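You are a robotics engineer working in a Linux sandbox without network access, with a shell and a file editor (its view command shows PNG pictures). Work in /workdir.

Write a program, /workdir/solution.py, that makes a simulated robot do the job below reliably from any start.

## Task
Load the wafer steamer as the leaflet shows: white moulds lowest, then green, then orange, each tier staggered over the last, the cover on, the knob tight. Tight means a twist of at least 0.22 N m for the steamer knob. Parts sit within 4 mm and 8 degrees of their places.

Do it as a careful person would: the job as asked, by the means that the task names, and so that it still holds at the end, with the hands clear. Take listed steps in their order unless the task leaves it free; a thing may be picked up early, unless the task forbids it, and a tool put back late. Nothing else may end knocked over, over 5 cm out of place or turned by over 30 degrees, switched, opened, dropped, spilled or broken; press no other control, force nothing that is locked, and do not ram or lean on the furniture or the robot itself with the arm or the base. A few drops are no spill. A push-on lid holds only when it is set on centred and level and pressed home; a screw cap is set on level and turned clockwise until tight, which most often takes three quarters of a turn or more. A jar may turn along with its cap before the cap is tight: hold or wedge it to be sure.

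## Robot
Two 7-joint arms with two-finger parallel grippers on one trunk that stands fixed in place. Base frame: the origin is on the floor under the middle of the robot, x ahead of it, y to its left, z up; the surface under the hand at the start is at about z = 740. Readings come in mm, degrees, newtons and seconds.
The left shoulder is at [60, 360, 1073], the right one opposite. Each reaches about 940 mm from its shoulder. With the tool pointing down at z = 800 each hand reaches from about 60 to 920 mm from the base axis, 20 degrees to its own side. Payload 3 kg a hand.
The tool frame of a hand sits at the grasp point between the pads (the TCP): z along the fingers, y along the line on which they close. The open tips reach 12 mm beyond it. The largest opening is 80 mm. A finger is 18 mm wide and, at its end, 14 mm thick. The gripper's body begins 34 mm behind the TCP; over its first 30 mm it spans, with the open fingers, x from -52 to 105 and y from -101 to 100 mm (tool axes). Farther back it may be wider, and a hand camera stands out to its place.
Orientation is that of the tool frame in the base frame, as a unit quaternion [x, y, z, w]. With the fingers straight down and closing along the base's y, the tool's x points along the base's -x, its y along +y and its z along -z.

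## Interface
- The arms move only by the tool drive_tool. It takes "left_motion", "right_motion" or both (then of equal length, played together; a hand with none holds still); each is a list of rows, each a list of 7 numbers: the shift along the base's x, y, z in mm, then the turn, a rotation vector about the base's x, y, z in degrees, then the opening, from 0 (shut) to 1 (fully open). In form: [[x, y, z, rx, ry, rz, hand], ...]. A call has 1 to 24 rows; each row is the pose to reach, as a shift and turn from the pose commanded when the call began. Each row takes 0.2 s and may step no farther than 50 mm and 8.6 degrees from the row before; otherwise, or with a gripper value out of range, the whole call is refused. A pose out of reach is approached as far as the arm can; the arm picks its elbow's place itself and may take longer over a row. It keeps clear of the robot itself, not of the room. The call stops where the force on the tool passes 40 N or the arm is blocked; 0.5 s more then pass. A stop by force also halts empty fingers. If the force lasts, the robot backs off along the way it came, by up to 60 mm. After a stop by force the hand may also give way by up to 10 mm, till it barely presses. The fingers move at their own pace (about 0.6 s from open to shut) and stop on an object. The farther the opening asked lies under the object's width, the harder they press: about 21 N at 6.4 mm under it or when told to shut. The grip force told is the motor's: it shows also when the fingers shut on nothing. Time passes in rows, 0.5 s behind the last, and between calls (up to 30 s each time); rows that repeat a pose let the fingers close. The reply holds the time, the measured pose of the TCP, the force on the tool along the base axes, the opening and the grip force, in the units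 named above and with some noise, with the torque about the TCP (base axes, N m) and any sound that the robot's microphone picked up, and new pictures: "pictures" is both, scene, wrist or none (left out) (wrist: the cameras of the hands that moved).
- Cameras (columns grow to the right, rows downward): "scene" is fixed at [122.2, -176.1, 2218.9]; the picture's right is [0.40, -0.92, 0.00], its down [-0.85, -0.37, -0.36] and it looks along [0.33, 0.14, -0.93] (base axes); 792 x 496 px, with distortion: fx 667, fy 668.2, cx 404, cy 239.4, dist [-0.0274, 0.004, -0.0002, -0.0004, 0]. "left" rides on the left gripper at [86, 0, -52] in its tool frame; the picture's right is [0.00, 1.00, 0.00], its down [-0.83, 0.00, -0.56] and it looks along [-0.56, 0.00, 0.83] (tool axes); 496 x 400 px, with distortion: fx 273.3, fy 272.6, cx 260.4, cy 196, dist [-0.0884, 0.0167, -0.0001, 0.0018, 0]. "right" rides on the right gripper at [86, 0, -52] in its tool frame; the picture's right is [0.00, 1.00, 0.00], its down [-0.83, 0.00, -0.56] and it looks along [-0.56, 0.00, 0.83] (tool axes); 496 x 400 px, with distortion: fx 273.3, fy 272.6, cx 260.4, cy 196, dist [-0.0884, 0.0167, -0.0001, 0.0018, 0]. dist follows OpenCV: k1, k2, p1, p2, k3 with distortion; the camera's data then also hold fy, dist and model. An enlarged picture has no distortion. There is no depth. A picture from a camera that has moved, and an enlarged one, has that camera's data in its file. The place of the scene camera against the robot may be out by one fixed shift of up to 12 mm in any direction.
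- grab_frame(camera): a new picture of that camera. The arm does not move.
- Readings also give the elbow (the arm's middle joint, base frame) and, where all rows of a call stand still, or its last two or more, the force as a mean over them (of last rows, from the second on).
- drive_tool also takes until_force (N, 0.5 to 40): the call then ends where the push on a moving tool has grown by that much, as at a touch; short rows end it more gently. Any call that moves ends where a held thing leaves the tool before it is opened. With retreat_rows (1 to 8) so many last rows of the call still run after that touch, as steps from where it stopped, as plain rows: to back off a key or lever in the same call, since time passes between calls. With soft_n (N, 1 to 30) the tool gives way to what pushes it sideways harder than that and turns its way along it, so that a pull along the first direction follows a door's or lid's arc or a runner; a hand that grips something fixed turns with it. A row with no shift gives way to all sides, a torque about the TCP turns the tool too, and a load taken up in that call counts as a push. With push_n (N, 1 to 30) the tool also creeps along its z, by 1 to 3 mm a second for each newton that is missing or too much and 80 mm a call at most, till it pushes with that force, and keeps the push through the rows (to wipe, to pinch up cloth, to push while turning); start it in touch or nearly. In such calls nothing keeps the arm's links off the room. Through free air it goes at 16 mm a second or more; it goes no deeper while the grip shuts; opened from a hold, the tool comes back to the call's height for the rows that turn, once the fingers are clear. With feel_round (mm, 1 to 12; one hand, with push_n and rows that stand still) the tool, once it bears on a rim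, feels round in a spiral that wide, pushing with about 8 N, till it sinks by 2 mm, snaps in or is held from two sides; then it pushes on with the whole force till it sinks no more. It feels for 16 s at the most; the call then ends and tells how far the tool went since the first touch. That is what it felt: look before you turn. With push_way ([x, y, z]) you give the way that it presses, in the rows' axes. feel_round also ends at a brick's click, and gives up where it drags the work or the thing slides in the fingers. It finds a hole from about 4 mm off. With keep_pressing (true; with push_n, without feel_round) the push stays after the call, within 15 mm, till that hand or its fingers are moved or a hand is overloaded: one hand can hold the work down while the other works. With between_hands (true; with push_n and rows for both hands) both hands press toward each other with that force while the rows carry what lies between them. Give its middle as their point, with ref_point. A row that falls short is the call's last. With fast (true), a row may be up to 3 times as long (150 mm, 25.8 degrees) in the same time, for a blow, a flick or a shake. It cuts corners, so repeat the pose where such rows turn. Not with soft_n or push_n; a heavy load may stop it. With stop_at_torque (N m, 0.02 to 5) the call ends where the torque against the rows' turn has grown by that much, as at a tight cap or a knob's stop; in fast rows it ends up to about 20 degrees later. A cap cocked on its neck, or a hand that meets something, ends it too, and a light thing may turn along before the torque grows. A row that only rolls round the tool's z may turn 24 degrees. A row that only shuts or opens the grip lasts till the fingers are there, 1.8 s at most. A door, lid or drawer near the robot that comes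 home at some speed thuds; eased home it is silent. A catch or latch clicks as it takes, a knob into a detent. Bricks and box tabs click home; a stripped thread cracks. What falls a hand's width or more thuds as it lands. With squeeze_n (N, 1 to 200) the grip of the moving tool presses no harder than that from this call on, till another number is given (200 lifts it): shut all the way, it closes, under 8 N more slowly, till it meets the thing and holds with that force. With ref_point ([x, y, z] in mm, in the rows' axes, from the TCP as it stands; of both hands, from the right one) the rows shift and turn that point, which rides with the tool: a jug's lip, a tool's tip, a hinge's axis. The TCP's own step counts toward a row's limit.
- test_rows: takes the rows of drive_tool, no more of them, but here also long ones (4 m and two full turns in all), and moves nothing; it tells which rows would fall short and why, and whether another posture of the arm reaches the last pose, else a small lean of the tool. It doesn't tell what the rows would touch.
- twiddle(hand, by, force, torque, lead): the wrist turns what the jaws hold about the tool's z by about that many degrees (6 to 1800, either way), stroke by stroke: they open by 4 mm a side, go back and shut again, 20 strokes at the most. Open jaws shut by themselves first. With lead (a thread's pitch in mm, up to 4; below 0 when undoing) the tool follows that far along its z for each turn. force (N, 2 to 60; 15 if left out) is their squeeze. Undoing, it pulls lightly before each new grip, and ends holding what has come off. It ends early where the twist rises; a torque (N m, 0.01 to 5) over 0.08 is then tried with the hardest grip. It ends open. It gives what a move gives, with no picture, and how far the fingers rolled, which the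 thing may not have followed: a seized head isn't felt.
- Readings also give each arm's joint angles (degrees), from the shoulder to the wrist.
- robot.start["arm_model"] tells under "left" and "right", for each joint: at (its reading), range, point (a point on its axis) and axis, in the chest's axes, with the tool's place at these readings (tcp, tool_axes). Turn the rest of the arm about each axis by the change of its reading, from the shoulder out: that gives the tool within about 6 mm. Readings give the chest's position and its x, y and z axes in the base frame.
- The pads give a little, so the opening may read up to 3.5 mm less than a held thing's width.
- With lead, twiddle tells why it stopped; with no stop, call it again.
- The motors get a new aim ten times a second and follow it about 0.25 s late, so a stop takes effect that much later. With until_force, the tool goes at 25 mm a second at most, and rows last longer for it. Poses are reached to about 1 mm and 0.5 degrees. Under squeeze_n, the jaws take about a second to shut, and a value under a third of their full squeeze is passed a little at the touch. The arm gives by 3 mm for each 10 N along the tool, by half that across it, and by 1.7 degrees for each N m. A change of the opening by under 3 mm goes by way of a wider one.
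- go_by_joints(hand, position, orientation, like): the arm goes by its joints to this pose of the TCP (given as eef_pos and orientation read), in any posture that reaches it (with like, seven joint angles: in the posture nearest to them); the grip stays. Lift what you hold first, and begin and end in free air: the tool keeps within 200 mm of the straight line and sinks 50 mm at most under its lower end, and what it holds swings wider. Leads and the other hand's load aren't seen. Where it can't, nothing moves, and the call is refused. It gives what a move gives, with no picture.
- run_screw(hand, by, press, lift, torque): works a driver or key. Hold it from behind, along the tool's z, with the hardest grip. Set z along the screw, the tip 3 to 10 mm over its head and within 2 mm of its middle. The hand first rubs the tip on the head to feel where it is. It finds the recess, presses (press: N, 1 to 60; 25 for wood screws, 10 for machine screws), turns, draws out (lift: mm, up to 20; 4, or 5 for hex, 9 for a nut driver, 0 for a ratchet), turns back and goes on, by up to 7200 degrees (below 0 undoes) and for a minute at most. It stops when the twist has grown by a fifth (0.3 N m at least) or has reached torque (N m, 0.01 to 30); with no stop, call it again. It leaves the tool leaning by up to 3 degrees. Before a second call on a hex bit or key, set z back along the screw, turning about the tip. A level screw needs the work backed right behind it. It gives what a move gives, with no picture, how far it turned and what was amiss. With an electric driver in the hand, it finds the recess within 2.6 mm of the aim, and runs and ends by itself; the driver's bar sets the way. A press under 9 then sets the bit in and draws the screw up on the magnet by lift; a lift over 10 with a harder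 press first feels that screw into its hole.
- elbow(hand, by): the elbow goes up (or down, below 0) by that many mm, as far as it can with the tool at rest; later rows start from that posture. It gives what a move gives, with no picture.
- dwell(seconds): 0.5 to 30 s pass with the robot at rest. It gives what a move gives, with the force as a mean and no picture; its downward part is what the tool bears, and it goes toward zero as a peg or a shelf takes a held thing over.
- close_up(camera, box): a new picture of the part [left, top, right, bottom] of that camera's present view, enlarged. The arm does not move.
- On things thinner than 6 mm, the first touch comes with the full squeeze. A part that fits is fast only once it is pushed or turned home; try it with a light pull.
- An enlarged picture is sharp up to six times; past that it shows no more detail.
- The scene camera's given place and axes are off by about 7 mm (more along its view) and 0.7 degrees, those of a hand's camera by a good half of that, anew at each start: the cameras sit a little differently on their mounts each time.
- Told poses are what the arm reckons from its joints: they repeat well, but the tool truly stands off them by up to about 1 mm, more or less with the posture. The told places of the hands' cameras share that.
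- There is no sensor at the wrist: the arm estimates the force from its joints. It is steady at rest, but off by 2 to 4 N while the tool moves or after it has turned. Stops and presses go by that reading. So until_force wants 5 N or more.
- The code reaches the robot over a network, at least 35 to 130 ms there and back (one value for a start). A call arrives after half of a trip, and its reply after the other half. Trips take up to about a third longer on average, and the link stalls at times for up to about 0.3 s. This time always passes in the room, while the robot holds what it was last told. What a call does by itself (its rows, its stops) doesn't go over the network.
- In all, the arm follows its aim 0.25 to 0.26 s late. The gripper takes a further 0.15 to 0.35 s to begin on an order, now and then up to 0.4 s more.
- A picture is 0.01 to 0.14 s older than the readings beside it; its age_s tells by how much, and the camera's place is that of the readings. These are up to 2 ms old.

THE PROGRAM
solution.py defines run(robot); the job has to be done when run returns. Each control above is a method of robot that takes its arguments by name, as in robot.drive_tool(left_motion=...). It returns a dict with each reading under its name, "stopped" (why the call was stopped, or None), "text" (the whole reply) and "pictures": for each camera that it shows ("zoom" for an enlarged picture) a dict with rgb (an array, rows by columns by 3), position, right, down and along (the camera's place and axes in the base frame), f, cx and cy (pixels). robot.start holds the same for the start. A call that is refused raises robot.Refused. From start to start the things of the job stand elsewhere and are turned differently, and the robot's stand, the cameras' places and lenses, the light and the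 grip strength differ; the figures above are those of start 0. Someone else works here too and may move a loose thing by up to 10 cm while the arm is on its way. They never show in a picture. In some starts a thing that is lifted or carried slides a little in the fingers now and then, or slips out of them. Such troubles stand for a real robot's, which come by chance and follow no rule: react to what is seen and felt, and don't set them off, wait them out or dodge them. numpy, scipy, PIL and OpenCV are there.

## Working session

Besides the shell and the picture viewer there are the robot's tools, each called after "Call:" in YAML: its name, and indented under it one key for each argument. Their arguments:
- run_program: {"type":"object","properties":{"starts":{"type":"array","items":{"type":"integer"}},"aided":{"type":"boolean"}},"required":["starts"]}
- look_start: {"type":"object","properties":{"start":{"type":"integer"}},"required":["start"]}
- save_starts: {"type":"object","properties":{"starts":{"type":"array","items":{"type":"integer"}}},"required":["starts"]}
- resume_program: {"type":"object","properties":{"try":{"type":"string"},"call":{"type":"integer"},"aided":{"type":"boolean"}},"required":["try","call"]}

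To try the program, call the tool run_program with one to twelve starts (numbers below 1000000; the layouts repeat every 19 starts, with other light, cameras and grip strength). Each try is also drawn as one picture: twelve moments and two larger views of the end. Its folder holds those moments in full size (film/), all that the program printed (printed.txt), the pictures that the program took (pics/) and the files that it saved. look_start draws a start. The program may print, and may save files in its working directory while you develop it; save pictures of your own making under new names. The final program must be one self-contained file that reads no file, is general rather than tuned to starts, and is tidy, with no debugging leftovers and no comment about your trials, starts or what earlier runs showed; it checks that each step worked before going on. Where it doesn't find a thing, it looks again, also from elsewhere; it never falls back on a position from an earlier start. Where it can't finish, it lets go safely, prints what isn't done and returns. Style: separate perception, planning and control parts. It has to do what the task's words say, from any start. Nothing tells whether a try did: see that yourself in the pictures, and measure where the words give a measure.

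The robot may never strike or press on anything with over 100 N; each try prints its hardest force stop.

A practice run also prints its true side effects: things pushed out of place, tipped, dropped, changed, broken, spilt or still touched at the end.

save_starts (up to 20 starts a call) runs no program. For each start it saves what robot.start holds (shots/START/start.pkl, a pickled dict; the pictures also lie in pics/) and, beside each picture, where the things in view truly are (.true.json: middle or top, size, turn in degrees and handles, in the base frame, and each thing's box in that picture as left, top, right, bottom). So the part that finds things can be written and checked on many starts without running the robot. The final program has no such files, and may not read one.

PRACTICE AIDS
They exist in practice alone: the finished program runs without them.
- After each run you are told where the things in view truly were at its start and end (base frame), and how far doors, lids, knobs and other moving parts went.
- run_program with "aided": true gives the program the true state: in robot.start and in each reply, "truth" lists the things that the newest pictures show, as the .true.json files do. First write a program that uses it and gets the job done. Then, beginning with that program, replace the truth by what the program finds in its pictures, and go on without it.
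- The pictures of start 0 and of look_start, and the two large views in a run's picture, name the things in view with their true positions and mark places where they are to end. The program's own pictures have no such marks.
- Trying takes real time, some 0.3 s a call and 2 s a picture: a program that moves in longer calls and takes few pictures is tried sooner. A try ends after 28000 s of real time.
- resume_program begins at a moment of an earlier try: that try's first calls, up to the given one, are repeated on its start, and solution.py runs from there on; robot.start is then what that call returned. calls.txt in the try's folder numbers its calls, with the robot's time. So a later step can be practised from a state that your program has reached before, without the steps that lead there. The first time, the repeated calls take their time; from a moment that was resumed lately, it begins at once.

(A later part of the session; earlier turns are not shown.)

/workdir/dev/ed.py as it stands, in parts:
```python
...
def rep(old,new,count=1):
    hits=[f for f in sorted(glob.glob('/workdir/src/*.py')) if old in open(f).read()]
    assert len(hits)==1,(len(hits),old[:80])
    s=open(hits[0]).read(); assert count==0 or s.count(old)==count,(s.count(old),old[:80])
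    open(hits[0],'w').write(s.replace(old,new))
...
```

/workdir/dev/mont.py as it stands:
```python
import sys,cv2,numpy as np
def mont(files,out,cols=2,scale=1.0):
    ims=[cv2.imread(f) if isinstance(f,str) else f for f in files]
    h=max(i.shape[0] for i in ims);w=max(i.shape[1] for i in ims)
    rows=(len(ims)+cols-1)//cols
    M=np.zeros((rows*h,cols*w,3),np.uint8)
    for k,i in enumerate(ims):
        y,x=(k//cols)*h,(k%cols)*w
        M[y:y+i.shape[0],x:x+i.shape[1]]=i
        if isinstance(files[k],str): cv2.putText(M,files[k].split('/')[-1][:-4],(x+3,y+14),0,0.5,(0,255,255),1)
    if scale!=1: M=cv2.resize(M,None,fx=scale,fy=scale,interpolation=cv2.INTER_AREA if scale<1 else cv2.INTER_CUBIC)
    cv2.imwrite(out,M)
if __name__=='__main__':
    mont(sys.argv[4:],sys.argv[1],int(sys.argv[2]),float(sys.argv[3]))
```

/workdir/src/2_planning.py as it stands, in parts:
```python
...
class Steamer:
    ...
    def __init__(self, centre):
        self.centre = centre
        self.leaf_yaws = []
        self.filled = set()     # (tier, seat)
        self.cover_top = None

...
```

```bash
cd /workdir && cat src/3_control.py; cat dev/mk.sh dev/hook.py dev/ed.py dev/all.py dev/lib.py; cat /tmp/x.py
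```

```text
# =====================================================================================
# Control
# =====================================================================================

class Setback(Exception):
    """A step did not work out; it may be tried again."""


class Arm:
    """One arm with its gripper and its camera."""

    def __init__(self, robot, side):
        self.robot, self.side = robot, side
        self.outward = 1.0 if side == "left" else -1.0
        self.reply = robot.start
        self.kinematics = Kinematics(robot.start["arm_model"][side], robot.start["chest position"],
                                     robot.start["chest axes"])
        self.aim = ToolPose(self.reading("eef_pos"))     # the pose last commanded
        self.aim_rotation = self.rotation
        self.opening = FULL_OPENING
        self.load = None
        self.mounting_error = np.zeros(6)
        self.table_z = NOMINAL_TABLE_Z

    def reading(self, name):
        return np.array(self.reply[f"{self.side}_{name}"], float)

    @property
    def rotation(self):
        return Rotation.from_quat(self.reading("orientation")).as_matrix()

    @property
    def pose(self):
        rotation = self.rotation
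        yaw = self.aim.yaw + wrap(bearing(rotation[:, 1]) - 90 - self.aim.yaw)
        return ToolPose(self.reading("eef_pos"), yaw, float(np.degrees(np.arctan2(rotation[2, 0], -rotation[2, 2]))))

    def drive(self, poses, **options):
        """One call through these poses; returns why it was stopped, or None."""
        rows = [np.concatenate([pose.position - self.aim.position,
                                Rotation.from_matrix(pose.rotation @ self.aim_rotation.T).as_rotvec(degrees=True),
                                [self.opening / FULL_OPENING]]).tolist() for pose in poses]
        self.reply = self.robot.drive_tool(**{f"{self.side}_motion": rows}, **options)
        if self.reply["stopped"] or np.linalg.norm(self.reading("eef_pos") - poses[-1].position) > 6:
            self.aim = between(self.aim, poses[-1], 0.5)
            self.adopt_pose()
            return self.reply["stopped"] or "out of reach"
        self.aim, self.aim_rotation = poses[-1], poses[-1].rotation
        return None

    def adopt_pose(self, share=1.0):
        """Draw the record of the commanded pose toward the measured one."""
        turn = Rotation.from_matrix(self.rotation @ self.aim_rotation.T).as_rotvec()
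        self.aim = between(self.aim, self.pose, share)
        self.aim_rotation = Rotation.from_rotvec(share * turn).as_matrix() @ self.aim_rotation

    def stand(self, rows=2, **options):
        still = [[0.0] * 6 + [self.opening / FULL_OPENING]] * rows
        self.reply = self.robot.drive_tool(**{f"{self.side}_motion": still}, **options)

    def check_load(self):
        if self.load and self.reading("width") < self.load.kind.grip_width - 8:
            name, self.load = self.load.kind.name, None
            raise Setback(f"the {name} left the fingers")

    def move(self, *corners, step=40.0):
        """Move through free air."""
        poses = pace([self.aim, *corners], min(step, 28.0) if self.load else step)
        for first in range(0, len(poses), 24):
            stopped = self.drive(poses[first:first + 24])
            self.check_load()
            if stopped:
                raise Setback(f"the {self.side} arm was held up: {stopped}")
        self.adopt_pose(0.15)

    def feel_to(self, pose, force=8.0):
        """Move slowly until the pose or a touch; returns how far above the pose the tool ends."""
        start, way = self.aim, pose.position - self.aim.position
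        count = int(np.clip(np.linalg.norm(way) / 4, 2, 24))
        if self.drive([between(start, pose, (k + 1) / count) for k in range(count)], until_force=force):
            self.aim = between(start, pose, (self.pose.position - start.position) @ way / max(way @ way, 1.0))
            self.aim_rotation = self.aim.rotation
        self.check_load()
        return self.pose.position[2] - pose.position[2]

    def set_opening(self, opening):
        if opening != self.opening:
            self.opening = opening
            self.stand(1)

    def hold(self, part, position, rotation):
        """Note where the held part is, given its pose in the base frame."""
        self.load = Load(part, (position - self.pose.position) @ self.rotation, self.rotation.T @ rotation)

    def camera_box(self, points):
        """The part of the camera's picture that holds these points, with some room around them."""
        lens = self.robot.start["pictures"][self.side]
        along = self.rotation @ CAMERA_AXIS
        right = self.rotation[:, 1]
        picture = dict(lens, position=self.pose.position + self.rotation @ CAMERA_MOUNT,
                       right=right, down=np.cross(along, right), along=along)
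        pixels = View(picture, self.mounting_error).project(points)
        size = np.array(lens["rgb"].shape[1::-1])
        half = np.clip(((np.ptp(pixels, axis=0) + 24) / size).max(), 1 / 6, 1) * size / 2
        middle = np.clip((pixels.min(axis=0) + pixels.max(axis=0)) / 2, half, size - half)
        return [int(v) for v in (*(middle - half), *(middle + half))]

    def look(self, at=None):
        """A new view; enlarged around the points `at` if these are given."""
        if at is None:
            self.stand(1, pictures="wrist")
            picture = self.reply["pictures"][self.side]
        else:
            self.stand(1)
            picture = self.robot.close_up(camera=self.side, box=self.camera_box(at))["pictures"]["zoom"]
        margin = 1.0 if self.mounting_error.any() else 4.0
        own = hand_solids(self.pose.position, self.rotation, float(self.reading("width")), margin)
        return View(picture, self.mounting_error).behind(own)


class Job:
    """The steps of the leaflet."""

    def __init__(self, robot):
        self.world = World()
        self.arms = [Arm(robot, "left"), Arm(robot, "right")]

    # ----- getting about -----

    def park(self, arm):
        rest = ToolPose(np.array([400.0, 470.0 * arm.outward, self.world.table_z + 310]))
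        if np.linalg.norm(arm.pose.position - rest.position) > 10 or abs(arm.pose.yaw) > 5:
            arm.move(*plan_route(arm.pose, rest, FULL_OPENING, self.world.obstacles(), arm.load))

    def travel(self, arm, pose):
        for other in self.arms:
            if other is not arm:
                self.park(other)
        arm.move(*plan_route(arm.pose, pose, FULL_OPENING, self.world.obstacles(), arm.load))

    # ----- looking -----

    def sweep(self, arm):
        """Views of the arm's half of the table."""
        views = []
        for x, y, height in ((400, 470, 310), (620, 440, 290), (620, 110, 290), (420, 110, 310)):
            self.travel(arm, ToolPose(np.array([x, y * arm.outward, self.world.table_z + height], float)))
            views.append(arm.look())
            self.world.note_parts(views[-1], arm.table_z)
        return views

    def calibrate(self, arm, views):
        """Look at the nearest parts from all round to learn how the camera sits on the hand."""
        easy = arm.kinematics.shoulder + [500, -100 * arm.outward, 0]
        marks = [p.position for p in self.world.parts if p.kind in (LEAF, MOULD)] or [easy]
        spot = at_height(min(marks, key=lambda p: level_distance(p, easy)), self.world.table_z)
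        for yaw, tilt, height in ((60, 0, 190), (60, 36, 190), (-50, 0, 190), (-130, 40, 190), (-150, 0, 190)):
            yaw *= arm.outward
            self.travel(arm, ToolPose(spot - 35 * heading(yaw) * (tilt == 0) + height * UP, yaw, tilt))
            views.append(arm.look())
        result = calibrate(views, arm.table_z)
        if result:
            arm.mounting_error, arm.table_z = result

    def survey(self):
        seen = []
        for arm in self.arms[::-1]:
            views = self.sweep(arm)
            self.calibrate(arm, views)
            seen += [(view, arm.table_z) for view in views]
        self.world.table_z = np.mean([arm.table_z for arm in self.arms])
        self.world.parts = []
        for view, table_z in seen:
            self.world.note_parts(view, table_z)
        self.world.note_table([view for view, _ in seen])
        self.world.steamer = Steamer(self.world.loose(FOOT)[0].position)

    def look_down_rod(self, arm, near_yaw, tilts=(44.0, 34.0, 20.0)):
        """Measure the steamer's axis and turn from straight above."""
        steamer = self.world.steamer
        tier = len(steamer.leaf_yaws) - 1
        pose = plan_view(arm.kinematics, self.world, steamer.origin(arm.table_z, ROD_TOP), 130.0, tilts, near_yaw)
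        arm.set_opening(FULL_OPENING)
        self.travel(arm, pose)
        view = arm.look()
        if tier >= 0:
            match = fit_stacked_leaf(view, steamer.tier_origin(arm.table_z, tier), steamer.leaf_yaws[tier], False)
            steamer.leaf_yaws[tier] = match.yaw
        else:
            foot = fit_on_table(view, Part(FOOT, steamer.origin(arm.table_z)))
            arm.move(replace(pose, position=pose.position + at_height(foot.position - view.position, 0)))
            match = fit_hex_rod(arm.look(foot.position + circle(10, HEX_TOP)[:, :3]), foot.position)
            steamer.hex_yaw = match.yaw
        steamer.centre = match.position

    def look_in_hand(self, arm):
        load = arm.load
        position, rotation = arm.pose.position + arm.rotation @ load.offset, arm.rotation @ load.rotation
        small = load.kind.radius < 30
        view = arm.look(position + cylinder(load.kind.radius + 4, -4, load.kind.height + 4) if small else None)
        match = fit_in_hand(view, load.kind, position, rotation, arm.pose.yaw)
        arm.hold(load.part, match.position, match.rotation)
        return view

    # ----- handling -----

    def choose(self, kind, colour, goal, goal_yaw=None):
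        options = [(plan_transfer(arm.kinematics, self.world, part, goal, goal_yaw), arm, part)
                   for arm in self.arms for part in self.world.loose(kind, colour)]
        options = [option for option in options if option[0]]
        return max(options, key=lambda o: o[0].score - level_distance(o[1].pose.position, goal) / 800
                   - level_distance(o[2].position, goal) / 1500)

    def pick(self, arm, part, pose):
        kind = part.kind
        arm.set_opening(FULL_OPENING)
        self.travel(arm, pose.raised(70))
        view = arm.look()
        self.world.note_parts(view, arm.table_z)
        seen = fit_on_table(view, replace(part, position=at_height(part.position, arm.table_z)))
        if seen is None or part not in self.world.parts:
            raise Setback(f"the {kind.name} is not where it was")
        pose = grip_pose(kind, seen.position, pose.yaw, pose.tilt)
        arm.opening = kind.opening
        arm.move(pose.raised(30))
        if arm.feel_to(pose) > 2:
            raise Setback(f"the fingers met something above the {kind.name}")
        arm.set_opening(0.0)
        self.world.parts.remove(part)
        arm.hold(part, seen.position, seen.rotation)
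        arm.move(pose.raised(55), step=15)
        self.look_in_hand(arm)

    def fetch(self, kind, colour, goal, goal_yaw=None):
        for _ in range(4):
            plan, arm, part = self.choose(kind, colour, goal, goal_yaw)
            try:
                self.pick(arm, part, plan.pick)
                return arm, plan.place.yaw
            except Setback as setback:
                print(setback)
                self.sweep(arm)

    def release(self, arm):
        kind, arm.load = arm.load.kind, None
        arm.set_opening(kind.opening)
        arm.move(arm.pose.raised(max(arm.table_z + ROD_TOP + 35 - arm.pose.position[2], 30)), step=20)

    def thread(self, arm, tool_yaw, height, part_yaw=None):
        steamer = self.world.steamer
        self.travel(arm, arm.load.pose_for(steamer.origin(arm.table_z, ROD_TOP + 20), tool_yaw, part_yaw))
        self.look_in_hand(arm)
        above = arm.load.pose_for(steamer.origin(arm.table_z, ROD_TOP + 4), tool_yaw, part_yaw)
        arm.move(above)
        gap = arm.feel_to(above.raised(height - ROD_TOP - 5))
        arm.stand(3)
        print("gap", gap)
        return gap

    def add_leaf(self, tier):
        steamer = self.world.steamer
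        goal = steamer.tier_origin(self.world.table_z, tier)
        plan, arm, _ = self.choose(LEAF, None, goal)
        self.look_down_rod(arm, plan.place.yaw)
        yaw = steamer.hex_yaw + 60 * tier
        arm, tool_yaw = self.fetch(LEAF, None, goal, yaw)
        if self.thread(arm, tool_yaw, COLLAR_TOP + tier * TIER_HEIGHT, yaw) > 3:
            raise Setback("stuck")
        self.release(arm)
        steamer.leaf_yaws.append(yaw)

    def add_mould(self, tier, seat):
        steamer = self.world.steamer
        arm, tool_yaw = self.fetch(MOULD, TIER_COLOURS[tier], steamer.seat(self.world.table_z, tier, seat))
        goal = steamer.seat(arm.table_z, tier, seat)
        self.travel(arm, arm.load.pose_for(goal + 100 * UP, tool_yaw))
        self.look_in_hand(arm)
        held = Part(MOULD, arm.pose.position + arm.rotation @ arm.load.offset)
        view = arm.look().behind(held.solids + steamer.solids_above(arm.table_z, goal[2]))
        match = fit_stacked_leaf(view, steamer.tier_origin(arm.table_z, tier), steamer.leaf_yaws[tier], True)
        steamer.centre, steamer.leaf_yaws[tier] = match.position, match.yaw
        pose = arm.load.pose_for(steamer.seat(arm.table_z, tier, seat), tool_yaw)
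        arm.move(pose.raised(95))
        print("gap", arm.feel_to(pose.raised(-1)))
        arm.stand(3)
        self.release(arm)
        steamer.filled.add((tier, seat))

    def add_cover(self):
        steamer = self.world.steamer
        goal = steamer.tier_origin(self.world.table_z, 3)
        plan, arm, _ = self.choose(COVER, None, goal)
        self.look_down_rod(arm, plan.place.yaw, (20.0, 34.0))
        arm, tool_yaw = self.fetch(COVER, None, goal)
        gap = self.thread(arm, tool_yaw, 100)
        self.release(arm)
        steamer.cover_top = 99 + gap + 22

    def steps(self):
        steps = [("survey", self.survey, ())]
        for tier, colour in enumerate(TIER_COLOURS):
            steps.append((f"leaf {tier + 1}", self.add_leaf, (tier,)))
            steps += [(f"{colour} mould {seat + 1}", self.add_mould, (tier, seat)) for seat in range(3)]
        return steps + [("cover", self.add_cover, ())]

    def attempt(self, name, action, arguments):
        action(*arguments)


def run(robot):
    job = Job(robot)
    for step in job.steps():
        job.attempt(*step)
#!/bin/bash
# mk.sh LAST [RESUME state] [extra file]
cd /workdir; (cat src/*.py; echo; echo "LAST=${1:-99}"; echo "RESUME='${2:+/workdir/runs/$2}'"; cat dev/hook.py $3) > solution.py; python3 -m py_compile solution.py


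# ---------------- development wrapper ----------------
import pickle, sys, traceback, time, os
_log=open('log.txt','w'); _n=[0]; _pic=[0]; _truth=[None]
def print(*a): _log.write(' '.join(str(x) for x in a)+'\n'); _log.flush()
np.set_printoptions(precision=2,suppress=True,linewidth=200)
class _Spy:
    def __init__(s,r): s.r=r; s.start=r.start; s.Refused=r.Refused
    def __getattr__(s,name):
        def f(**kw):
            _n[0]+=1
            r=getattr(s.r,name)(**kw)
            if r.get('pictures'): _pic[0]+=1; _truth[0]=r.get('truth'); print(f'  #{_n[0]} picture {_pic[0]} {name}'); return r
            side=kw.get('hand') or ('left' if 'left_motion' in kw else 'right')
            g=lambda k:r.get(side+'_'+k)
            o={k:v for k,v in kw.items() if 'motion' not in k}
            known=('time','left_','right_','chest','left joints','right joints')
            extra=[l for l in r['text'].split('\n') if not l.startswith(known)]
            print(f"  #{_n[0]} {r.get('time')} {side[0]} {g('eef_pos')} F{g('force')} Tz{(g('wrist_torque') or [0])[-1]} w{g('width')}/{g('gripper_force')} q{[round(x) for x in g('joint angles') or []]}".replace(', ',','),o or '',extra or '')
            return r
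        return f
def _draw(m,size=400,pad=1.2):
    px,n=m.trace(np.zeros((1,6)));px=px[0];seen=sample(m.view.clear,px)>.99
    q=px[seen] if seen.sum()>3 else px
    c=(q.min(0)+q.max(0))/2;h=(q.max(0)-q.min(0)).max()/2*pad;S=size/2/h
    M=np.array([[S,0,size/2-S*c[0]],[0,S,size/2-S*c[1]]])
    im=cv2.warpAffine(np.ascontiguousarray(m.view.rgb[...,::-1]).astype('u1'),M,(size,size),flags=cv2.INTER_CUBIC)
    for p,s in zip(px,seen): cv2.circle(im,tuple(np.clip(np.round(M@[*p,1]),-9999,9999).astype(int).tolist()),1,(255,0,255) if s else (0,0,0),-1)
    cv2.putText(im,f'{m.support:.2f} {m.visible:.2f}',(3,size-5),0,.5,(0,255,255));return im
os.makedirs('fits',exist_ok=True)
def _watch(name):
    f=globals()[name]
    def g(view,*a,**k):
        m=f(view,*a,**k); base=f'fits/{_pic[0]:03d}_{name[4:]}'
        while os.path.exists(base+'.pkl'): base+='+'
        pickle.dump((dict(view.picture,rgb=None),view.position,view.axes,np.packbits(view.clear>0),[getattr(x,'name',x) if isinstance(x,Kind) else x for x in a if not isinstance(x,Part)],_pic[0]),open(base+'.pkl','wb'))
        if isinstance(m,Match):
            cv2.imwrite(base+'.jpg',_draw(m)); print('  FIT',_pic[0],name,m.position,f'yaw {m.yaw:.1f} lean {np.degrees(m.rotation[:2,2])} sup {m.support:.2f} vis {m.visible:.2f}')
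        else: print('  FIT',_pic[0],name,m and (m.position,round(m.yaw,1)))
        return m
    globals()[name]=g
for _k in [k for k in globals() if k.startswith('fit_')]: _watch(_k)
_hold=Arm.hold
def _h(s,*a):
    _hold(s,*a); l=s.load; t=l.pose_for(np.zeros(3),0.).tilt
    print('  HOLD',l.kind.name,tool_rotation(0.,s.pose.tilt)@l.offset,f'tilt {t:.1f} (tool {s.pose.tilt:.1f}, yaw {s.pose.yaw:.0f}) roll {np.degrees(l.rotation[1,2]):.1f}')
Arm.hold=_h
class _P(pickle.Pickler):
    def persistent_id(s,o):
        if isinstance(o,Kind): return o.name.upper()
        if isinstance(o,_Spy): return '_robot'
        if isinstance(o,type) and globals().get(o.__name__) is o and o.__module__==__name__: return o.__name__
class _U(pickle.Unpickler):
    def persistent_load(s,i): return globals()[i]
def run(robot):
    global _robot
    _robot=_Spy(robot); first=0; t0=time.time()
    if RESUME: first,job=_U(open(RESUME,'rb')).load()
    else: job=Job(_robot)
    try:
        for k,step in list(enumerate(job.steps()))[first:LAST]:
            _P(open(f'state{k}.pkl','wb')).dump((k,job)); print('STEP',k,step[0],'after call',_n[0],'real',round(time.time()-t0),'cpu',round(time.process_time()))
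            job.attempt(*step)
            if k==0:
                for a in job.arms: print('  CAL',a.side,a.mounting_error,round(a.table_z,2))
                print('  MAP',[(p.kind.name if not p.tints else colour_name(p.tints),*p.position[:2].round().astype(int).tolist()) for p in job.world.parts],job.world.sides,job.world.backdrop.min(0,initial=9999),job.world.backdrop.max(0,initial=-9999))
                cv2.imwrite('table.png',job.world.table.astype('u1')*255)
        _P(open(f'state_end.pkl','wb')).dump((LAST if LAST<99 else len(job.steps()),job)); print('END after call',_n[0],'real',round(time.time()-t0))
        if 'extra' in globals(): extra(job,_robot)
    except Exception: print('FAILED',traceback.format_exc()); sys.stdout.write(traceback.format_exc()[-600:])
import glob
def rep(old,new,count=1):
    hits=[f for f in sorted(glob.glob('/workdir/src/*.py')) if old in open(f).read()]
    assert len(hits)==1,(len(hits),old[:80])
    s=open(hits[0]).read(); assert count==0 or s.count(old)==count,(s.count(old),old[:80])
    open(hits[0],'w').write(s.replace(old,new))
def between(a,b,new):
    hits=[f for f in sorted(glob.glob('/workdir/src/*.py')) if a in open(f).read()]
    assert len(hits)==1,(len(hits),a)
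    s=open(hits[0]).read(); assert s.count(a)==1,a
    i=s.index(a); j=s.index(b,i+len(a)) if b else len(s)
    open(hits[0],'w').write(s[:i]+new+s[j:])
import glob
exec(''.join(open(f).read() for f in sorted(glob.glob('/workdir/src/*.py')))+open('/workdir/dev/lib.py').read())
import pickle,os,json,time,sys
sys.path.insert(0,'/workdir/dev')
from mont import mont
def draw(m,size=400,pad=1.25):
    px,n=m.trace(np.zeros((1,6)));px=px[0];seen=sample(m.view.clear,px)>.99
    q=px[seen] if seen.sum()>3 else px
    c=(q.min(0)+q.max(0))/2;h=(q.max(0)-q.min(0)).max()/2*pad;S=size/2/h
    M=np.array([[S,0,size/2-S*c[0]],[0,S,size/2-S*c[1]]])
    im=cv2.warpAffine(np.ascontiguousarray(m.view.rgb[...,::-1]).astype('u1'),M,(size,size),flags=cv2.INTER_CUBIC)
    for p,s in zip(px,seen): cv2.circle(im,tuple(np.clip(np.round(M@[*p,1]),-9999,9999).astype(int).tolist()),1,(255,0,255) if s else (0,0,0),-1)
    cv2.putText(im,f'{m.support:.2f} {m.visible:.2f}',(3,size-5),0,.5,(0,255,255));return im
class _U(pickle.Unpickler):
    def persistent_load(s,i): return globals().get(i)
def state(f): return _U(open('/workdir/runs/'+f,'rb')).load()[1]
np.set_printoptions(precision=2,suppress=True,linewidth=200)
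s=open('/workdir/solution.py').read().replace("    else: job=Job(_robot)","    job.world.parts.pop()")
open('/workdir/solution.py','w').write(s)
```

```bash
cd /workdir && python3 - <<'E'
import sys; sys.path.insert(0,'dev')
from ed import *
rep('''        lens = self.robot.start["pictures"][self.side]
''','')
rep('picture = dict(lens, position','picture = dict(self.picture, position')
rep('np.array(lens["rgb"].shape','np.array(self.picture["rgb"].shape')
rep('''            picture = self.reply["pictures"][self.side]
''','''            picture = self.picture = self.reply["pictures"][self.side]
''')
rep('''        self.load = None
        self.mounting_error = np.zeros(6)
''','''        self.load = None
        self.picture = None                              # the last full one
        self.mounting_error = np.zeros(6)
''')
rep('''        self.centre = centre
        self.leaf_yaws''','''        self.centre = centre
        self.hex_yaw = 0.0
        self.leaf_yaws''')
E
dev/mk.sh 99 008_start0/state2.pkl && python3 /tmp/x.py; ls runs
```

```text
002_start0
003_start0
004_start0
006_start0
007_start0
008_start0
009_start0
```

Call:
resume_program:
  try: "008_start0"
  call: 57

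```text
start 0: the program ran to its end; ended at 355 s after 104 calls; force stops 0; side effects: none; picture: runs/010_start0/film.png
truly, at the start (base frame, mm): steamer foot middle [686.0, -14.0, 810.0], turned 162.0 degrees; steamer leaf middle [513.0, 178.0, 756.0], turned 170.0 degrees; white sago mould middle [540.0, -9.0, 749.0], turned 2.0 degrees; white sago mould middle [706.0, -394.0, 749.0], turned 3.0 degrees; white sago mould middle [474.0, -316.0, 749.0], turned -93.0 degrees; steamer leaf middle [724.0, 195.0, 756.0], turned -46.0 degrees; green sago mould middle [495.0, -103.0, 749.0], turned -178.0 degrees; green sago mould middle [589.0, -181.0, 749.0], turned -89.0 degrees; green sago mould middle [665.0, -494.0, 749.0], turned -113.0 degrees; steamer leaf middle [680.0, 469.0, 756.0], turned 17.0 degrees; orange sago mould middle [561.0, -287.0, 749.0], turned 53.0 degrees; orange sago mould middle [507.0, -412.0, 749.0], turned -97.0 degrees; orange sago mould middle [563.0, -552.0, 749.0], turned 130.0 degrees; drip cover middle [727.0, -209.0, 751.0], turned -92.0 degrees; steamer knob middle [463.0, -30.0, 750.0], turned 90.0 degrees
truly, at the end (base frame, mm): steamer foot middle [687.0, -14.0, 810.0], turned 162.0 degrees; steamer leaf middle [679.0, -5.0, 774.0], turned -139.0 degrees; white sago mould middle [737.0, -4.0, 770.0], turned 40.0 degrees; white sago mould middle [654.0, 24.0, 770.0], turned 36.0 degrees; white sago mould middle [671.0, -62.0, 770.0], turned -163.0 degrees; steamer leaf middle [675.0, -17.0, 806.0], turned -78.0 degrees; green sago mould middle [495.0, -103.0, 749.0], turned -178.0 degrees; green sago mould middle [566.0, -141.0, 749.0], turned -98.0 degrees; green sago mould middle [665.0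, -494.0, 749.0], turned -113.0 degrees; steamer leaf middle [680.0, 469.0, 756.0], turned 17.0 degrees; orange sago mould middle [561.0, -287.0, 749.0], turned 53.0 degrees; orange sago mould middle [507.0, -412.0, 749.0], turned -97.0 degrees; orange sago mould middle [563.0, -552.0, 749.0], turned 130.0 degrees; drip cover middle [727.0, -209.0, 751.0], turned -92.0 degrees; leaflet middle [972.0, 57.0, 873.0], turned -99.0 degrees
e_z + height], float)))
    ~~~~~~~~~~~^^^^^^^^^^^^^^^^^^^^^^^^^^^^^^^^^^^^^^^^^^^^^^^^^^^^^^^^^^^^^^^^^^^^^^^^^^^^^^^^^^^
  File "solution.py", line 1010, in travel
    arm.move(*plan_route(arm.pose, pose, FULL_OPENING, self.world.obstacles(), arm.load))
    ~~~~~~~~^^^^^^^^^^^^^^^^^^^^^^^^^^^^^^^^^^^^^^^^^^^^^^^^^^^^^^^^^^^^^^^^^^^^^^^^^^^^^
  File "solution.py", line 945, in move
    raise Setback(f"the {self.side} arm was held up: {stopped}")
<run_path>.Setback: the left arm was held up: stopped in row 2 (left hand): the held thing left the tool; the commanded pose is now the measured one
```

```bash
cd /workdir && cut -c1-190 runs/010_start0/log.txt | grep -v picture | head -170; ls runs/010_start0/fits/*.jpg
```

```text
STEP 2 white mould 1 after call 0 real 0 cpu 1
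  #1 142.4 l [687.5,-11.7,913.8] F[-0.4,-1.3,-1.7] Tz0.02 w80.0/0.1 q[30,44,-11,83,58,67,62]  
  #2 145.5 l [541.3,-9.7,829.6] F[-0.6,1.6,2.2] Tz0.11 w80.0/0.0 q[50,34,-15,108,22,48,31]  
  FIT 1 fit_on_table (array([540.82,  -9.6 , 738.92]), 0.0)
  #4 148.3 l [541.1,-9.5,789.1] F[-1.4,1.1,1.5] Tz0.28 w68.0/0.1 q[49,39,-14,107,23,44,30]  
  #5 150.4 l [541.5,-9.2,759.5] F[0.5,1.3,0.3] Tz-0.04 w68.0/0.0 q[48,42,-12,106,24,42,29] {'until_force': 8.0} 
  #6 152.1 l [541.5,-9.2,759.5] F[0.8,1.6,0.3] Tz-0.01 w51.1/21.3 q[48,42,-12,106,24,42,29]  
  HOLD mould [ -0.74  -0.26 -20.58] tilt 10.0 (tool 10.0, yaw 10) roll -0.0
  #7 154.0 l [541.7,-8.8,814.5] F[0.4,0.0,-1.7] Tz-0.26 w51.1/20.9 q[51,36,-16,108,23,47,31]  
  #8 154.8 l [541.6,-9.0,814.4] F[0.5,-0.7,-2.1] Tz-0.22 w51.1/21.0 q[51,36,-15,108,23,47,31]  
  FIT 2 fit_in_hand [541.14  -9.91 794.2 ] yaw -0.0 lean [-0.9  -0.19] sup 0.67 vis 0.69
  HOLD mould [ -0.62  -0.8  -20.2 ] tilt 10.9 (tool 10.0, yaw 10) roll -0.1
  #10 158.3 l [735.8,-2.6,880.3] F[0.5,-1.5,-2.0] Tz-0.08 w51.1/21.0 q[37,57,-19,60,29,70,64]  
  #11 159.1 l [735.8,-2.5,879.9] F[0.6,-1.5,-2.8] Tz-0.09 w51.1/21.2 q[37,57,-19,60,29,70,64]  
  FIT 3 fit_in_hand [734.92  -5.19 860.5 ] yaw 39.8 lean [0.78 0.93] sup 0.66 vis 0.68
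  HOLD mould [ -2.63  -1.04 -19.4 ] tilt 9.8 (tool 11.0, yaw 50) roll -0.1
  FIT 4 fit_stacked_leaf [687.24 -14.99 756.92] yaw 11.9 lean [0. 0.] sup 0.96 vis 0.90
  #14 161.5 l [737.0,-2.3,875.1] F[0.1,0.6,-2.6] Tz-0.11 w51.1/21.6 q[37,58,-20,60,28,69,65]  
  #15 167.5 l [737.1,-2.8,780.2] F[-0.4,-3.6,5.4] Tz-0.04 w51.1/20.8 q[37,68,-20,56,32,63,63] {'until_force': 8.0} ["stopped in row 24 (left hand): the force on the tool changed by as much a
gap 1.8319339552400606
  #16 168.7 l [736.9,-2.2,780.4] F[-0.7,-2.9,3.4] Tz-0.03 w51.1/21.5 q[37,67,-20,57,32,63,63]  
  #17 169.9 l [736.9,-2.2,780.4] F[0.2,-2.8,3.2] Tz-0.1 w68.2/0.0 q[37,67,-20,57,32,63,63]  
  #18 172.4 l [736.5,-2.4,913.3] F[0.4,-0.6,1.6] Tz-0.02 w68.2/0.0 q[38,55,-21,59,28,73,65]  
STEP 3 white mould 2 after call 18 real 49 cpu 4
  #19 177.7 l [399.3,469.7,1049.6] F[2.5,1.2,0.0] Tz-0.08 w68.2/0.0 q[22,-41,-37,153,-26,64,4]  
  #20 181.0 r [706.8,-394.4,830.7] F[-2.4,-3.8,1.1] Tz0.3 w80.0/0.0 q[-13,38,13,101,-24,48,-55]  
  FIT 5 fit_on_table (array([ 706.52, -394.57,  740.64]), 0.0)
  #22 183.7 r [706.7,-393.9,791.1] F[-1.9,-1.9,3.5] Tz0.26 w68.0/0.1 q[-12,43,12,100,-26,45,-54]  
  #23 185.7 r [706.4,-394.4,761.1] F[-2.1,-2.4,0.3] Tz-0.01 w68.0/0.0 q[-12,46,11,98,-26,42,-53] {'until_force': 8.0} 
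  #24 187.6 r [706.4,-394.5,761.2] F[-2.3,-2.4,0.2] Tz0.01 w51.4/21.0 q[-12,46,11,98,-26,42,-53]  
  HOLD mould [ -0.02  -0.21 -20.56] tilt 10.1 (tool 10.1, yaw 70) roll 0.2
  #25 190.1 r [706.5,-393.7,815.0] F[-1.4,-1.4,-4.5] Tz-0.13 w0.0/9.8 q[-12,40,12,101,-25,46,-55]  ['stopped in row 6 (right hand): the held thing left the tool; the commanded pose is now th
the mould left the fingers
  #26 193.5 r [399.4,-469.9,1050.2] F[2.2,0.4,-5.1] Tz-0.03 w0.0/10.3 q[-24,-33,6,154,4,59,-21]  
  #28 197.3 r [620.6,-439.8,1029.7] F[0.1,-0.3,-3.8] Tz-0.19 w0.0/10.2 q[-21,6,13,118,-2,57,-7]  
  #30 201.6 r [620.0,-110.0,1030.3] F[2.2,-0.4,-2.4] Tz-0.25 w0.0/11.0 q[-2,15,28,107,-8,60,30]  
  #32 205.3 r [419.8,-110.3,1049.8] F[3.3,2.4,-5.0] Tz-0.08 w0.0/10.1 q[3,-20,30,141,12,58,25]  
  #34 209.4 r [419.9,-110.3,1049.7] F[1.6,0.9,-5.1] Tz-0.05 w80.0/0.1 q[3,-20,30,140,12,58,25]  
  #35 213.1 r [705.2,-393.4,831.2] F[-1.2,-0.3,-0.8] Tz-0.19 w80.0/0.0 q[-16,38,17,101,-27,48,-54]  
  FIT 10 fit_on_table (array([ 705.38, -392.88,  740.64]), 0.0)
  #37 215.8 r [705.3,-392.6,790.8] F[-0.6,-1.7,-0.3] Tz-0.1 w68.0/0.1 q[-15,43,15,100,-28,45,-52]  
  #38 217.8 r [704.9,-392.3,761.0] F[0.2,2.9,0.0] Tz0.02 w68.0/0.1 q[-14,46,14,99,-30,42,-51] {'until_force': 8.0} 
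  #39 219.6 r [705.3,-392.1,760.8] F[0.1,1.9,0.8] Tz0.15 w51.3/21.1 q[-14,46,14,99,-30,42,-51]  
  HOLD mould [ -0.7   -0.34 -20.16] tilt 9.8 (tool 9.8, yaw 70) roll -0.0
  #40 221.4 r [705.5,-392.7,816.5] F[0.9,0.1,-4.0] Tz-0.1 w51.3/20.7 q[-16,40,16,101,-27,47,-53]  
  #41 222.2 r [705.5,-392.7,816.3] F[0.4,0.7,-3.5] Tz-0.21 w51.3/21.3 q[-15,40,16,101,-27,47,-53]  
  FIT 11 fit_in_hand [ 705.94 -394.07  796.45] yaw -0.0 lean [-0.18 -0.37] sup 0.67 vis 0.69
  HOLD mould [ -1.13  -0.88 -19.85] tilt 10.2 (tool 9.8, yaw 70) roll 0.0
  #43 227.4 r [652.6,23.9,881.4] F[-0.1,1.0,0.7] Tz0.07 w51.3/20.8 q[15,46,27,82,-32,64,-48]  
  #44 228.2 r [652.7,23.8,881.4] F[0.0,0.6,0.6] Tz0.05 w51.3/21.3 q[15,46,27,82,-32,64,-48]  
  FIT 12 fit_in_hand [654.14  20.56 863.33] yaw 30.1 lean [-0.46  1.35] sup 0.77 vis 0.67
  HOLD mould [ -3.44  -0.84 -18.07] tilt 9.0 (tool 10.4, yaw 100) roll 0.1
  FIT 13 fit_stacked_leaf [687.32 -15.07 758.64] yaw 12.4 lean [0. 0.] sup 0.88 vis 0.66
  #47 230.9 r [652.3,24.6,875.2] F[-0.5,1.1,-0.6] Tz-0.1 w51.3/20.9 q[14,47,27,82,-32,63,-48]  
  #48 236.3 r [653.0,24.1,780.6] F[-0.3,-3.5,4.6] Tz0.09 w51.1/20.3 q[16,56,24,81,-35,55,-47] {'until_force': 8.0} 
gap 1.8164012087429455
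  #49 237.5 r [653.2,24.3,780.2] F[1.1,-2.3,3.4] Tz0.14 w51.1/20.6 q[16,56,24,81,-35,55,-47]  
  #50 239.2 r [653.0,24.4,780.1] F[0.4,-1.7,0.1] Tz0.18 w68.2/0.1 q[16,56,24,80,-35,55,-47]  
  #51 241.6 r [653.2,23.7,915.1] F[-1.6,1.3,0.6] Tz0.17 w68.2/0.1 q[14,43,28,82,-29,66,-51]  
STEP 4 white mould 3 after call 51 real 145 cpu 10
  #52 243.4 r [653.3,24.1,916.0] F[-1.7,-0.4,0.7] Tz0.15 w80.0/0.0 q[14,43,28,82,-29,66,-51]  
  #53 247.3 r [476.0,-316.4,832.6] F[2.9,3.1,-4.6] Tz0.2 w80.0/0.1 q[-6,14,11,139,-1,47,6]  
  FIT 14 fit_on_table (array([ 475.71, -316.39,  740.64]), 0.0)
  #55 250.2 r [476.7,-316.8,792.1] F[3.1,1.5,-1.2] Tz0.21 w68.0/0.0 q[-6,20,10,138,-3,42,7]  
  #56 252.2 r [476.7,-316.0,761.6] F[0.5,-0.4,-1.6] Tz0.13 w68.0/0.1 q[-6,25,11,137,-5,38,8] {'until_force': 8.0} 
  #57 254.0 r [476.6,-316.0,761.6] F[-0.2,0.8,-1.6] Tz0.03 w51.8/21.4 q[-6,25,11,137,-5,38,8]  
  HOLD mould [ -0.89  -0.4  -20.96] tilt 19.9 (tool 19.9, yaw 0) roll 0.0
  #58 255.8 r [476.8,-316.3,816.7] F[-1.4,0.0,-3.5] Tz0.12 w51.8/21.3 q[-7,17,12,138,-2,45,7]  
  #59 256.6 r [477.0,-316.3,816.6] F[-1.4,-0.3,-3.7] Tz0.07 w51.8/20.9 q[-7,17,12,138,-2,45,7]  
  FIT 15 fit_in_hand [ 476.04 -315.82  794.21] yaw 0.0 lean [-0.05  0.02] sup 0.71 vis 0.73
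  HOLD mould [ -0.96   0.47 -22.39] tilt 20.0 (tool 19.9, yaw 0) roll 0.1
  #61 260.9 r [672.5,-63.0,884.0] F[2.1,3.0,-3.6] Tz0.07 w51.8/20.7 q[13,36,11,96,18,49,79]  
  #62 261.7 r [672.6,-63.2,884.2] F[1.7,2.5,-4.5] Tz0.07 w51.8/21.0 q[13,36,11,96,18,49,79]  
  FIT 16 fit_in_hand [673.1  -60.81 861.75] yaw -70.0 lean [0.04 0.32] sup 0.75 vis 0.74
  HOLD mould [ -2.07   1.31 -22.45] tilt 20.1 (tool 19.8, yaw -70) roll 0.1
  FIT 17 fit_stacked_leaf [687.74 -14.86 758.64] yaw 11.1 lean [0. 0.] sup 0.83 vis 0.34
  #65 264.1 r [671.1,-65.0,879.4] F[0.9,2.7,-4.4] Tz-0.03 w51.8/20.9 q[13,36,11,97,18,48,79]  
  #66 269.6 r [671.2,-65.0,782.7] F[0.7,-0.4,-0.1] Tz0.05 w51.8/21.0 q[13,47,11,95,19,40,76] {'until_force': 8.0} 
gap -0.37645659710665313
  #67 270.8 r [671.3,-65.0,783.1] F[1.0,0.4,0.0] Tz0.19 w51.8/20.5 q[13,47,11,95,19,40,76]  
  #68 272.0 r [671.3,-65.0,783.0] F[-0.3,0.3,0.4] Tz0.13 w67.6/0.1 q[13,47,11,95,19,40,76]  
  #69 274.5 r [671.6,-65.1,915.4] F[-1.1,0.6,-2.8] Tz-0.04 w67.6/0.1 q[13,33,10,97,19,52,80]  
STEP 5 leaf 2 after call 69 real 198 cpu 12
  #70 275.8 l [399.4,469.8,1049.5] F[0.0,1.6,1.6] Tz0.07 w80.0/0.0 q[21,-41,-37,153,-26,65,4]  
  #71 279.6 r [400.2,-469.9,1050.2] F[0.2,-0.6,2.7] Tz0.28 w67.6/0.0 q[-11,-33,-7,154,-4,59,-14]  
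  #72 284.5 l [674.7,-38.1,911.6] F[2.4,0.0,-1.2] Tz0.29 w80.0/0.1 q[58,53,-23,70,-26,71,-67]  
  FIT 18 fit_stacked_leaf [687.31 -14.83 756.92] yaw 11.1 lean [0. 0.] sup 0.73 vis 1.00
  #74 288.4 l [731.7,200.4,839.8] F[2.6,1.8,-1.5] Tz0.36 w80.0/0.0 q[47,48,-31,97,-33,42,-68]  
  FIT 19 fit_on_table (array([733.67, 203.16, 738.92]), 103.5)
  #76 291.3 l [732.7,201.2,798.2] F[2.1,1.5,0.2] Tz0.38 w46.0/0.1 q[46,53,-30,94,-33,40,-66]  
  #77 293.3 l [732.5,201.1,767.9] F[0.6,1.0,-0.9] Tz-0.01 w46.0/0.0 q[45,56,-29,92,-33,39,-64] {'until_force': 8.0} 
  #78 295.1 l [732.5,201.2,768.0] F[0.3,1.1,-1.0] Tz-0.06 w24.8/21.1 q[45,56,-29,92,-33,39,-64]  
  HOLD leaf [ -2.28   0.13 -29.08] tilt 44.2 (tool 44.2, yaw -118) roll -0.1
  #79 296.9 l [733.0,201.4,823.0] F[0.3,1.3,-3.8] Tz0.09 w24.8/21.2 q[46,50,-30,96,-34,42,-66]  
  FIT 20 fit_in_hand [734.85 202.9  793.88] yaw 103.6 lean [-0.05  0.07] sup 0.99 vis 0.71
  HOLD leaf [ -2.33   0.99 -28.82] tilt 44.2 (tool 44.2, yaw -118) roll -0.1
  #81 302.3 l [685.0,-15.5,927.6] F[1.5,0.8,-2.6] Tz0.08 w24.8/20.4 q[58,38,-25,96,-43,40,-78]  
  FIT 21 fit_in_hand [687.9  -14.67 898.52] yaw 71.9 lean [-0.16 -0.04] sup 0.96 vis 0.72
  HOLD leaf [ -2.98   0.62 -28.78] tilt 44.1 (tool 44.3, yaw -150) roll -0.0
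  #83 305.9 l [685.0,-16.4,911.5] F[-0.5,0.5,-3.3] Tz-0.04 w24.8/20.9 q[59,40,-26,96,-42,38,-78]  
  #84 311.4 l [684.9,-15.7,817.9] F[0.7,0.2,3.1] Tz0.16 w24.8/21.1 q[57,51,-26,92,-44,33,-71] {'until_force': 8.0} ["stopped in row 23 (left hand): the force on the tool changed by as much a
  #85 312.6 l [684.9,-15.7,817.9] F[0.8,0.2,2.8] Tz0.16 w24.8/21.0 q[57,51,-26,92,-44,33,-71]  
gap 1.1945516697060157
  #86 313.9 l [684.9,-15.7,817.9] F[1.3,0.1,2.6] Tz0.16 w45.8/0.0 q[57,51,-26,92,-44,33,-71]  
  #87 315.9 l [684.5,-15.2,913.9] F[0.2,0.9,0.1] Tz0.13 w45.8/0.2 q[57,40,-25,96,-43,39,-77]  
STEP 6 green mould 1 after call 87 real 261 cpu 17
  #88 318.8 l [684.4,-15.3,913.8] F[0.1,0.5,0.8] Tz0.05 w79.8/0.1 q[57,40,-25,96,-43,39,-77]  
  #89 321.7 l [647.4,-77.2,829.2] F[1.4,0.9,0.3] Tz-0.2 w79.8/0.1 q[46,76,-14,30,-4,94,-41]  ['left hand out of reach, approached as far as the arm can: row 11 (row 11: the arm is stretched;
the left arm was held up: out of reach
  #90 327.2 l [399.3,470.4,1050.1] F[-3.3,-1.6,2.7] Tz-0.28 w79.8/0.0 q[20,-40,-35,152,-24,64,2]  
  #92 330.9 l [619.7,439.9,1030.2] F[-0.7,-1.4,4.4] Tz-0.22 w79.8/0.2 q[33,7,-43,118,6,57,-12]  
  #94 335.1 l [620.2,110.5,1029.6] F[-2.7,-0.8,4.5] Tz-0.39 w79.8/0.0 q[51,15,-30,107,9,60,19]  
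  #96 338.8 l [420.1,110.2,1050.0] F[1.3,-0.8,2.7] Tz-0.4 w79.8/0.1 q[60,-19,-24,141,-9,57,42]  
  #98 345.0 l [589.4,-180.9,828.1] F[-1.1,-1.5,4.2] Tz-0.37 w79.8/0.1 q[57,57,-18,69,18,57,67]  
  FIT 26 fit_on_table (array([ 589.55, -181.31,  738.92]), 0.0)
  #100 347.8 l [589.5,-181.6,788.5] F[-3.5,-3.6,5.1] Tz-0.33 w67.8/0.1 q[57,61,-17,67,18,54,68]  
  #101 349.8 l [589.5,-181.4,758.2] F[2.5,2.3,2.7] Tz-0.03 w67.8/0.1 q[56,64,-16,66,19,52,68] {'until_force': 8.0} 
  #102 351.8 l [589.2,-181.5,758.4] F[3.3,3.9,3.0] Tz-0.03 w51.1/21.1 q[56,64,-16,66,18,52,68]  
  HOLD mould [  0.4    0.03 -19.48] tilt -0.1 (tool -0.1, yaw 30) roll -0.1
  #103 353.6 l [589.6,-181.2,812.7] F[2.7,2.6,-0.5] Tz-0.13 w41.2/0.1 q[57,58,-17,69,17,55,68]  
the mould left the fingers
  #104 354.6 l [588.7,-177.9,812.8] F[2.7,1.1,0.8] Tz0.16 w0.0/11.2 q[57,58,-17,70,17,55,68]  ['stopped in row 2 (left hand): the held thing left the tool; the commanded pose is now the meas
FAILED Traceback (most recent call last):
  File "solution.py", line 1109, in fetch
    self.pick(arm, part, plan.pick)
    ~~~~~~~~~^^^^^^^^^^^^^^^^^^^^^^
  File "solution.py", line 1102, in pick
    arm.move(pose.raised(55), step=15)
    ~~~~~~~~^^^^^^^^^^^^^^^^^^^^^^^^^^
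  File "solution.py", line 943, in move
    self.check_load()
    ~~~~~~~~~~~~~~~^^
  File "solution.py", line 936, in check_load
    raise Setback(f"the {name} left the fingers")
<run_path>.Setback: the mould left the fingers

During handling of the above exception, another exception occurred:

Traceback (most recent call last):
  File "solution.py", line 1251, in run
    job.attempt(*step)
    ~~~~~~~~~~~^^^^^^^
  File "solution.py", line 1178, in attempt
    action(*arguments)
    ~~~~~~^^^^^^^^^^^^
  File "solution.py", line 1145, in add_mould
    arm, tool_yaw = self.fetch(MOULD, TIER_COLOURS[tier], steamer.seat(self.world.table_z, tier, seat))
                    ~~~~~~~~~~^^^^^^^^^^^^^^^^^^^^^^^^^^^^^^^^^^^^^^^^^^^^^^^^^^^^^^^^^^^^^^^^^^^^^^^^^
  File "solution.py", line 1113, in fetch
    self.sweep(arm)
    ~~~~~~~~~~^^^^^
  File "solution.py", line 1018, in sweep
    self.travel(arm, ToolPose(np.array([x, y * arm.outward, self.world.table_z + height], float)))
    ~~~~~~~~~~~^^^^^^^^^^^^^^^^^^^^^^^^^^^^^^^^^^^^^^^^^^^^^^^^^^^^^^^^^^^^^^^^^^^^^^^^^^^^^^^^^^^
  File "solution.py", line 1010, in travel
    arm.move(*plan_route(arm.pose, pose, FULL_OPENING, self.world.obstacles(), arm.load))
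    ~~~~~~~~^^^^^^^^^^^^^^^^^^^^^^^^^^^^^^^^^^^^^^^^^^^^^^^^^^^^^^^^^^^^^^^^^^^^^^^^^^^^^
  File "solution.py", line 945, in move
    raise Setback(f"the {self.side} arm was held up: {stopped}")
<run_path>.Setback: the left arm was held up: stopped in row 2 (left hand): the held thing left the tool; the commanded pose is now the measured one

runs/010_start0/fits/002_in_hand.jpg
runs/010_start0/fits/003_in_hand.jpg
runs/010_start0/fits/004_stacked_leaf.jpg
runs/010_start0/fits/011_in_hand.jpg
runs/010_start0/fits/012_in_hand.jpg
runs/010_start0/fits/013_stacked_leaf.jpg
runs/010_start0/fits/015_in_hand.jpg
runs/010_start0/fits/016_in_hand.jpg
runs/010_start0/fits/017_stacked_leaf.jpg
runs/010_start0/fits/018_stacked_leaf.jpg
runs/010_start0/fits/020_in_hand.jpg
runs/010_start0/fits/021_in_hand.jpg
```

View /workdir/runs/010_start0/film.png

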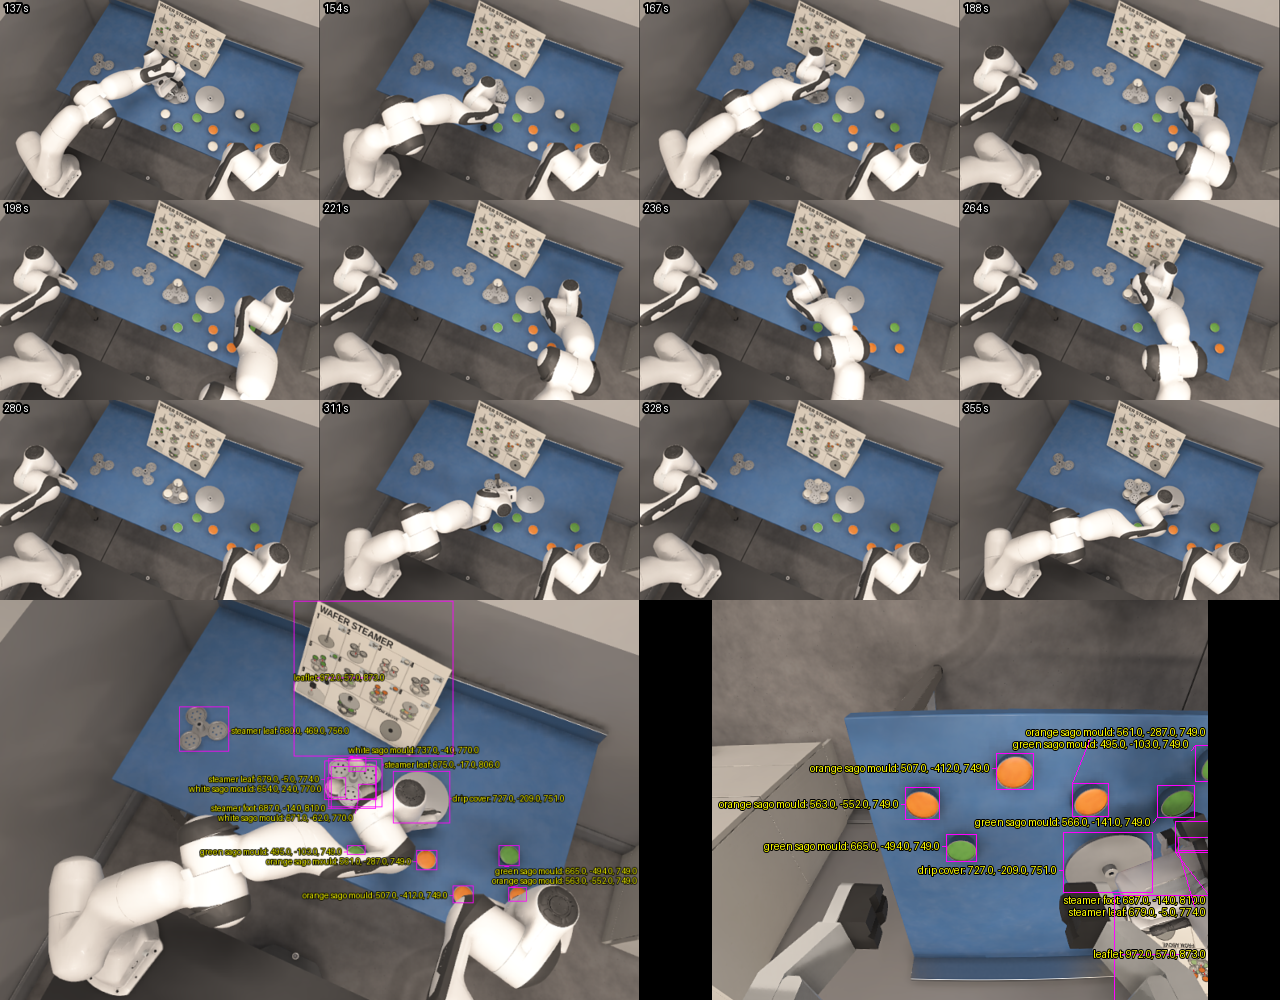

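```bash
cd /workdir && ls runs/010_start0/pics | head -60; python3 dev/mont.py /tmp/m.png 4 0.8 runs/010_start0/fits/{002,003,011,012,015,016}_in_hand.jpg runs/010_start0/fits/{004,017}_stacked_leaf.jpg
```

```text
079_left.json
079_left.png
086_zoom.json
086_zoom.png
089_zoom.json
089_zoom.png
090_left.json
090_left.png
100_right.json
100_right.png
107_right.json
107_right.png
109_right.json
109_right.png
112_right.json
112_right.png
114_right.json
114_right.png
118_right.json
118_right.png
125_zoom.json
125_zoom.png
128_zoom.json
128_zoom.png
129_right.json
129_right.png
138_right.json
138_right.png
145_zoom.json
145_zoom.png
148_zoom.json
148_zoom.png
149_right.json
149_right.png
160_left.json
160_left.png
162_left.json
162_left.png
168_left.json
168_left.png
170_left.json
170_left.png
180_left.json
180_left.png
183_left.json
183_left.png
185_left.json
185_left.png
187_left.json
187_left.png
189_left.json
189_left.png
```

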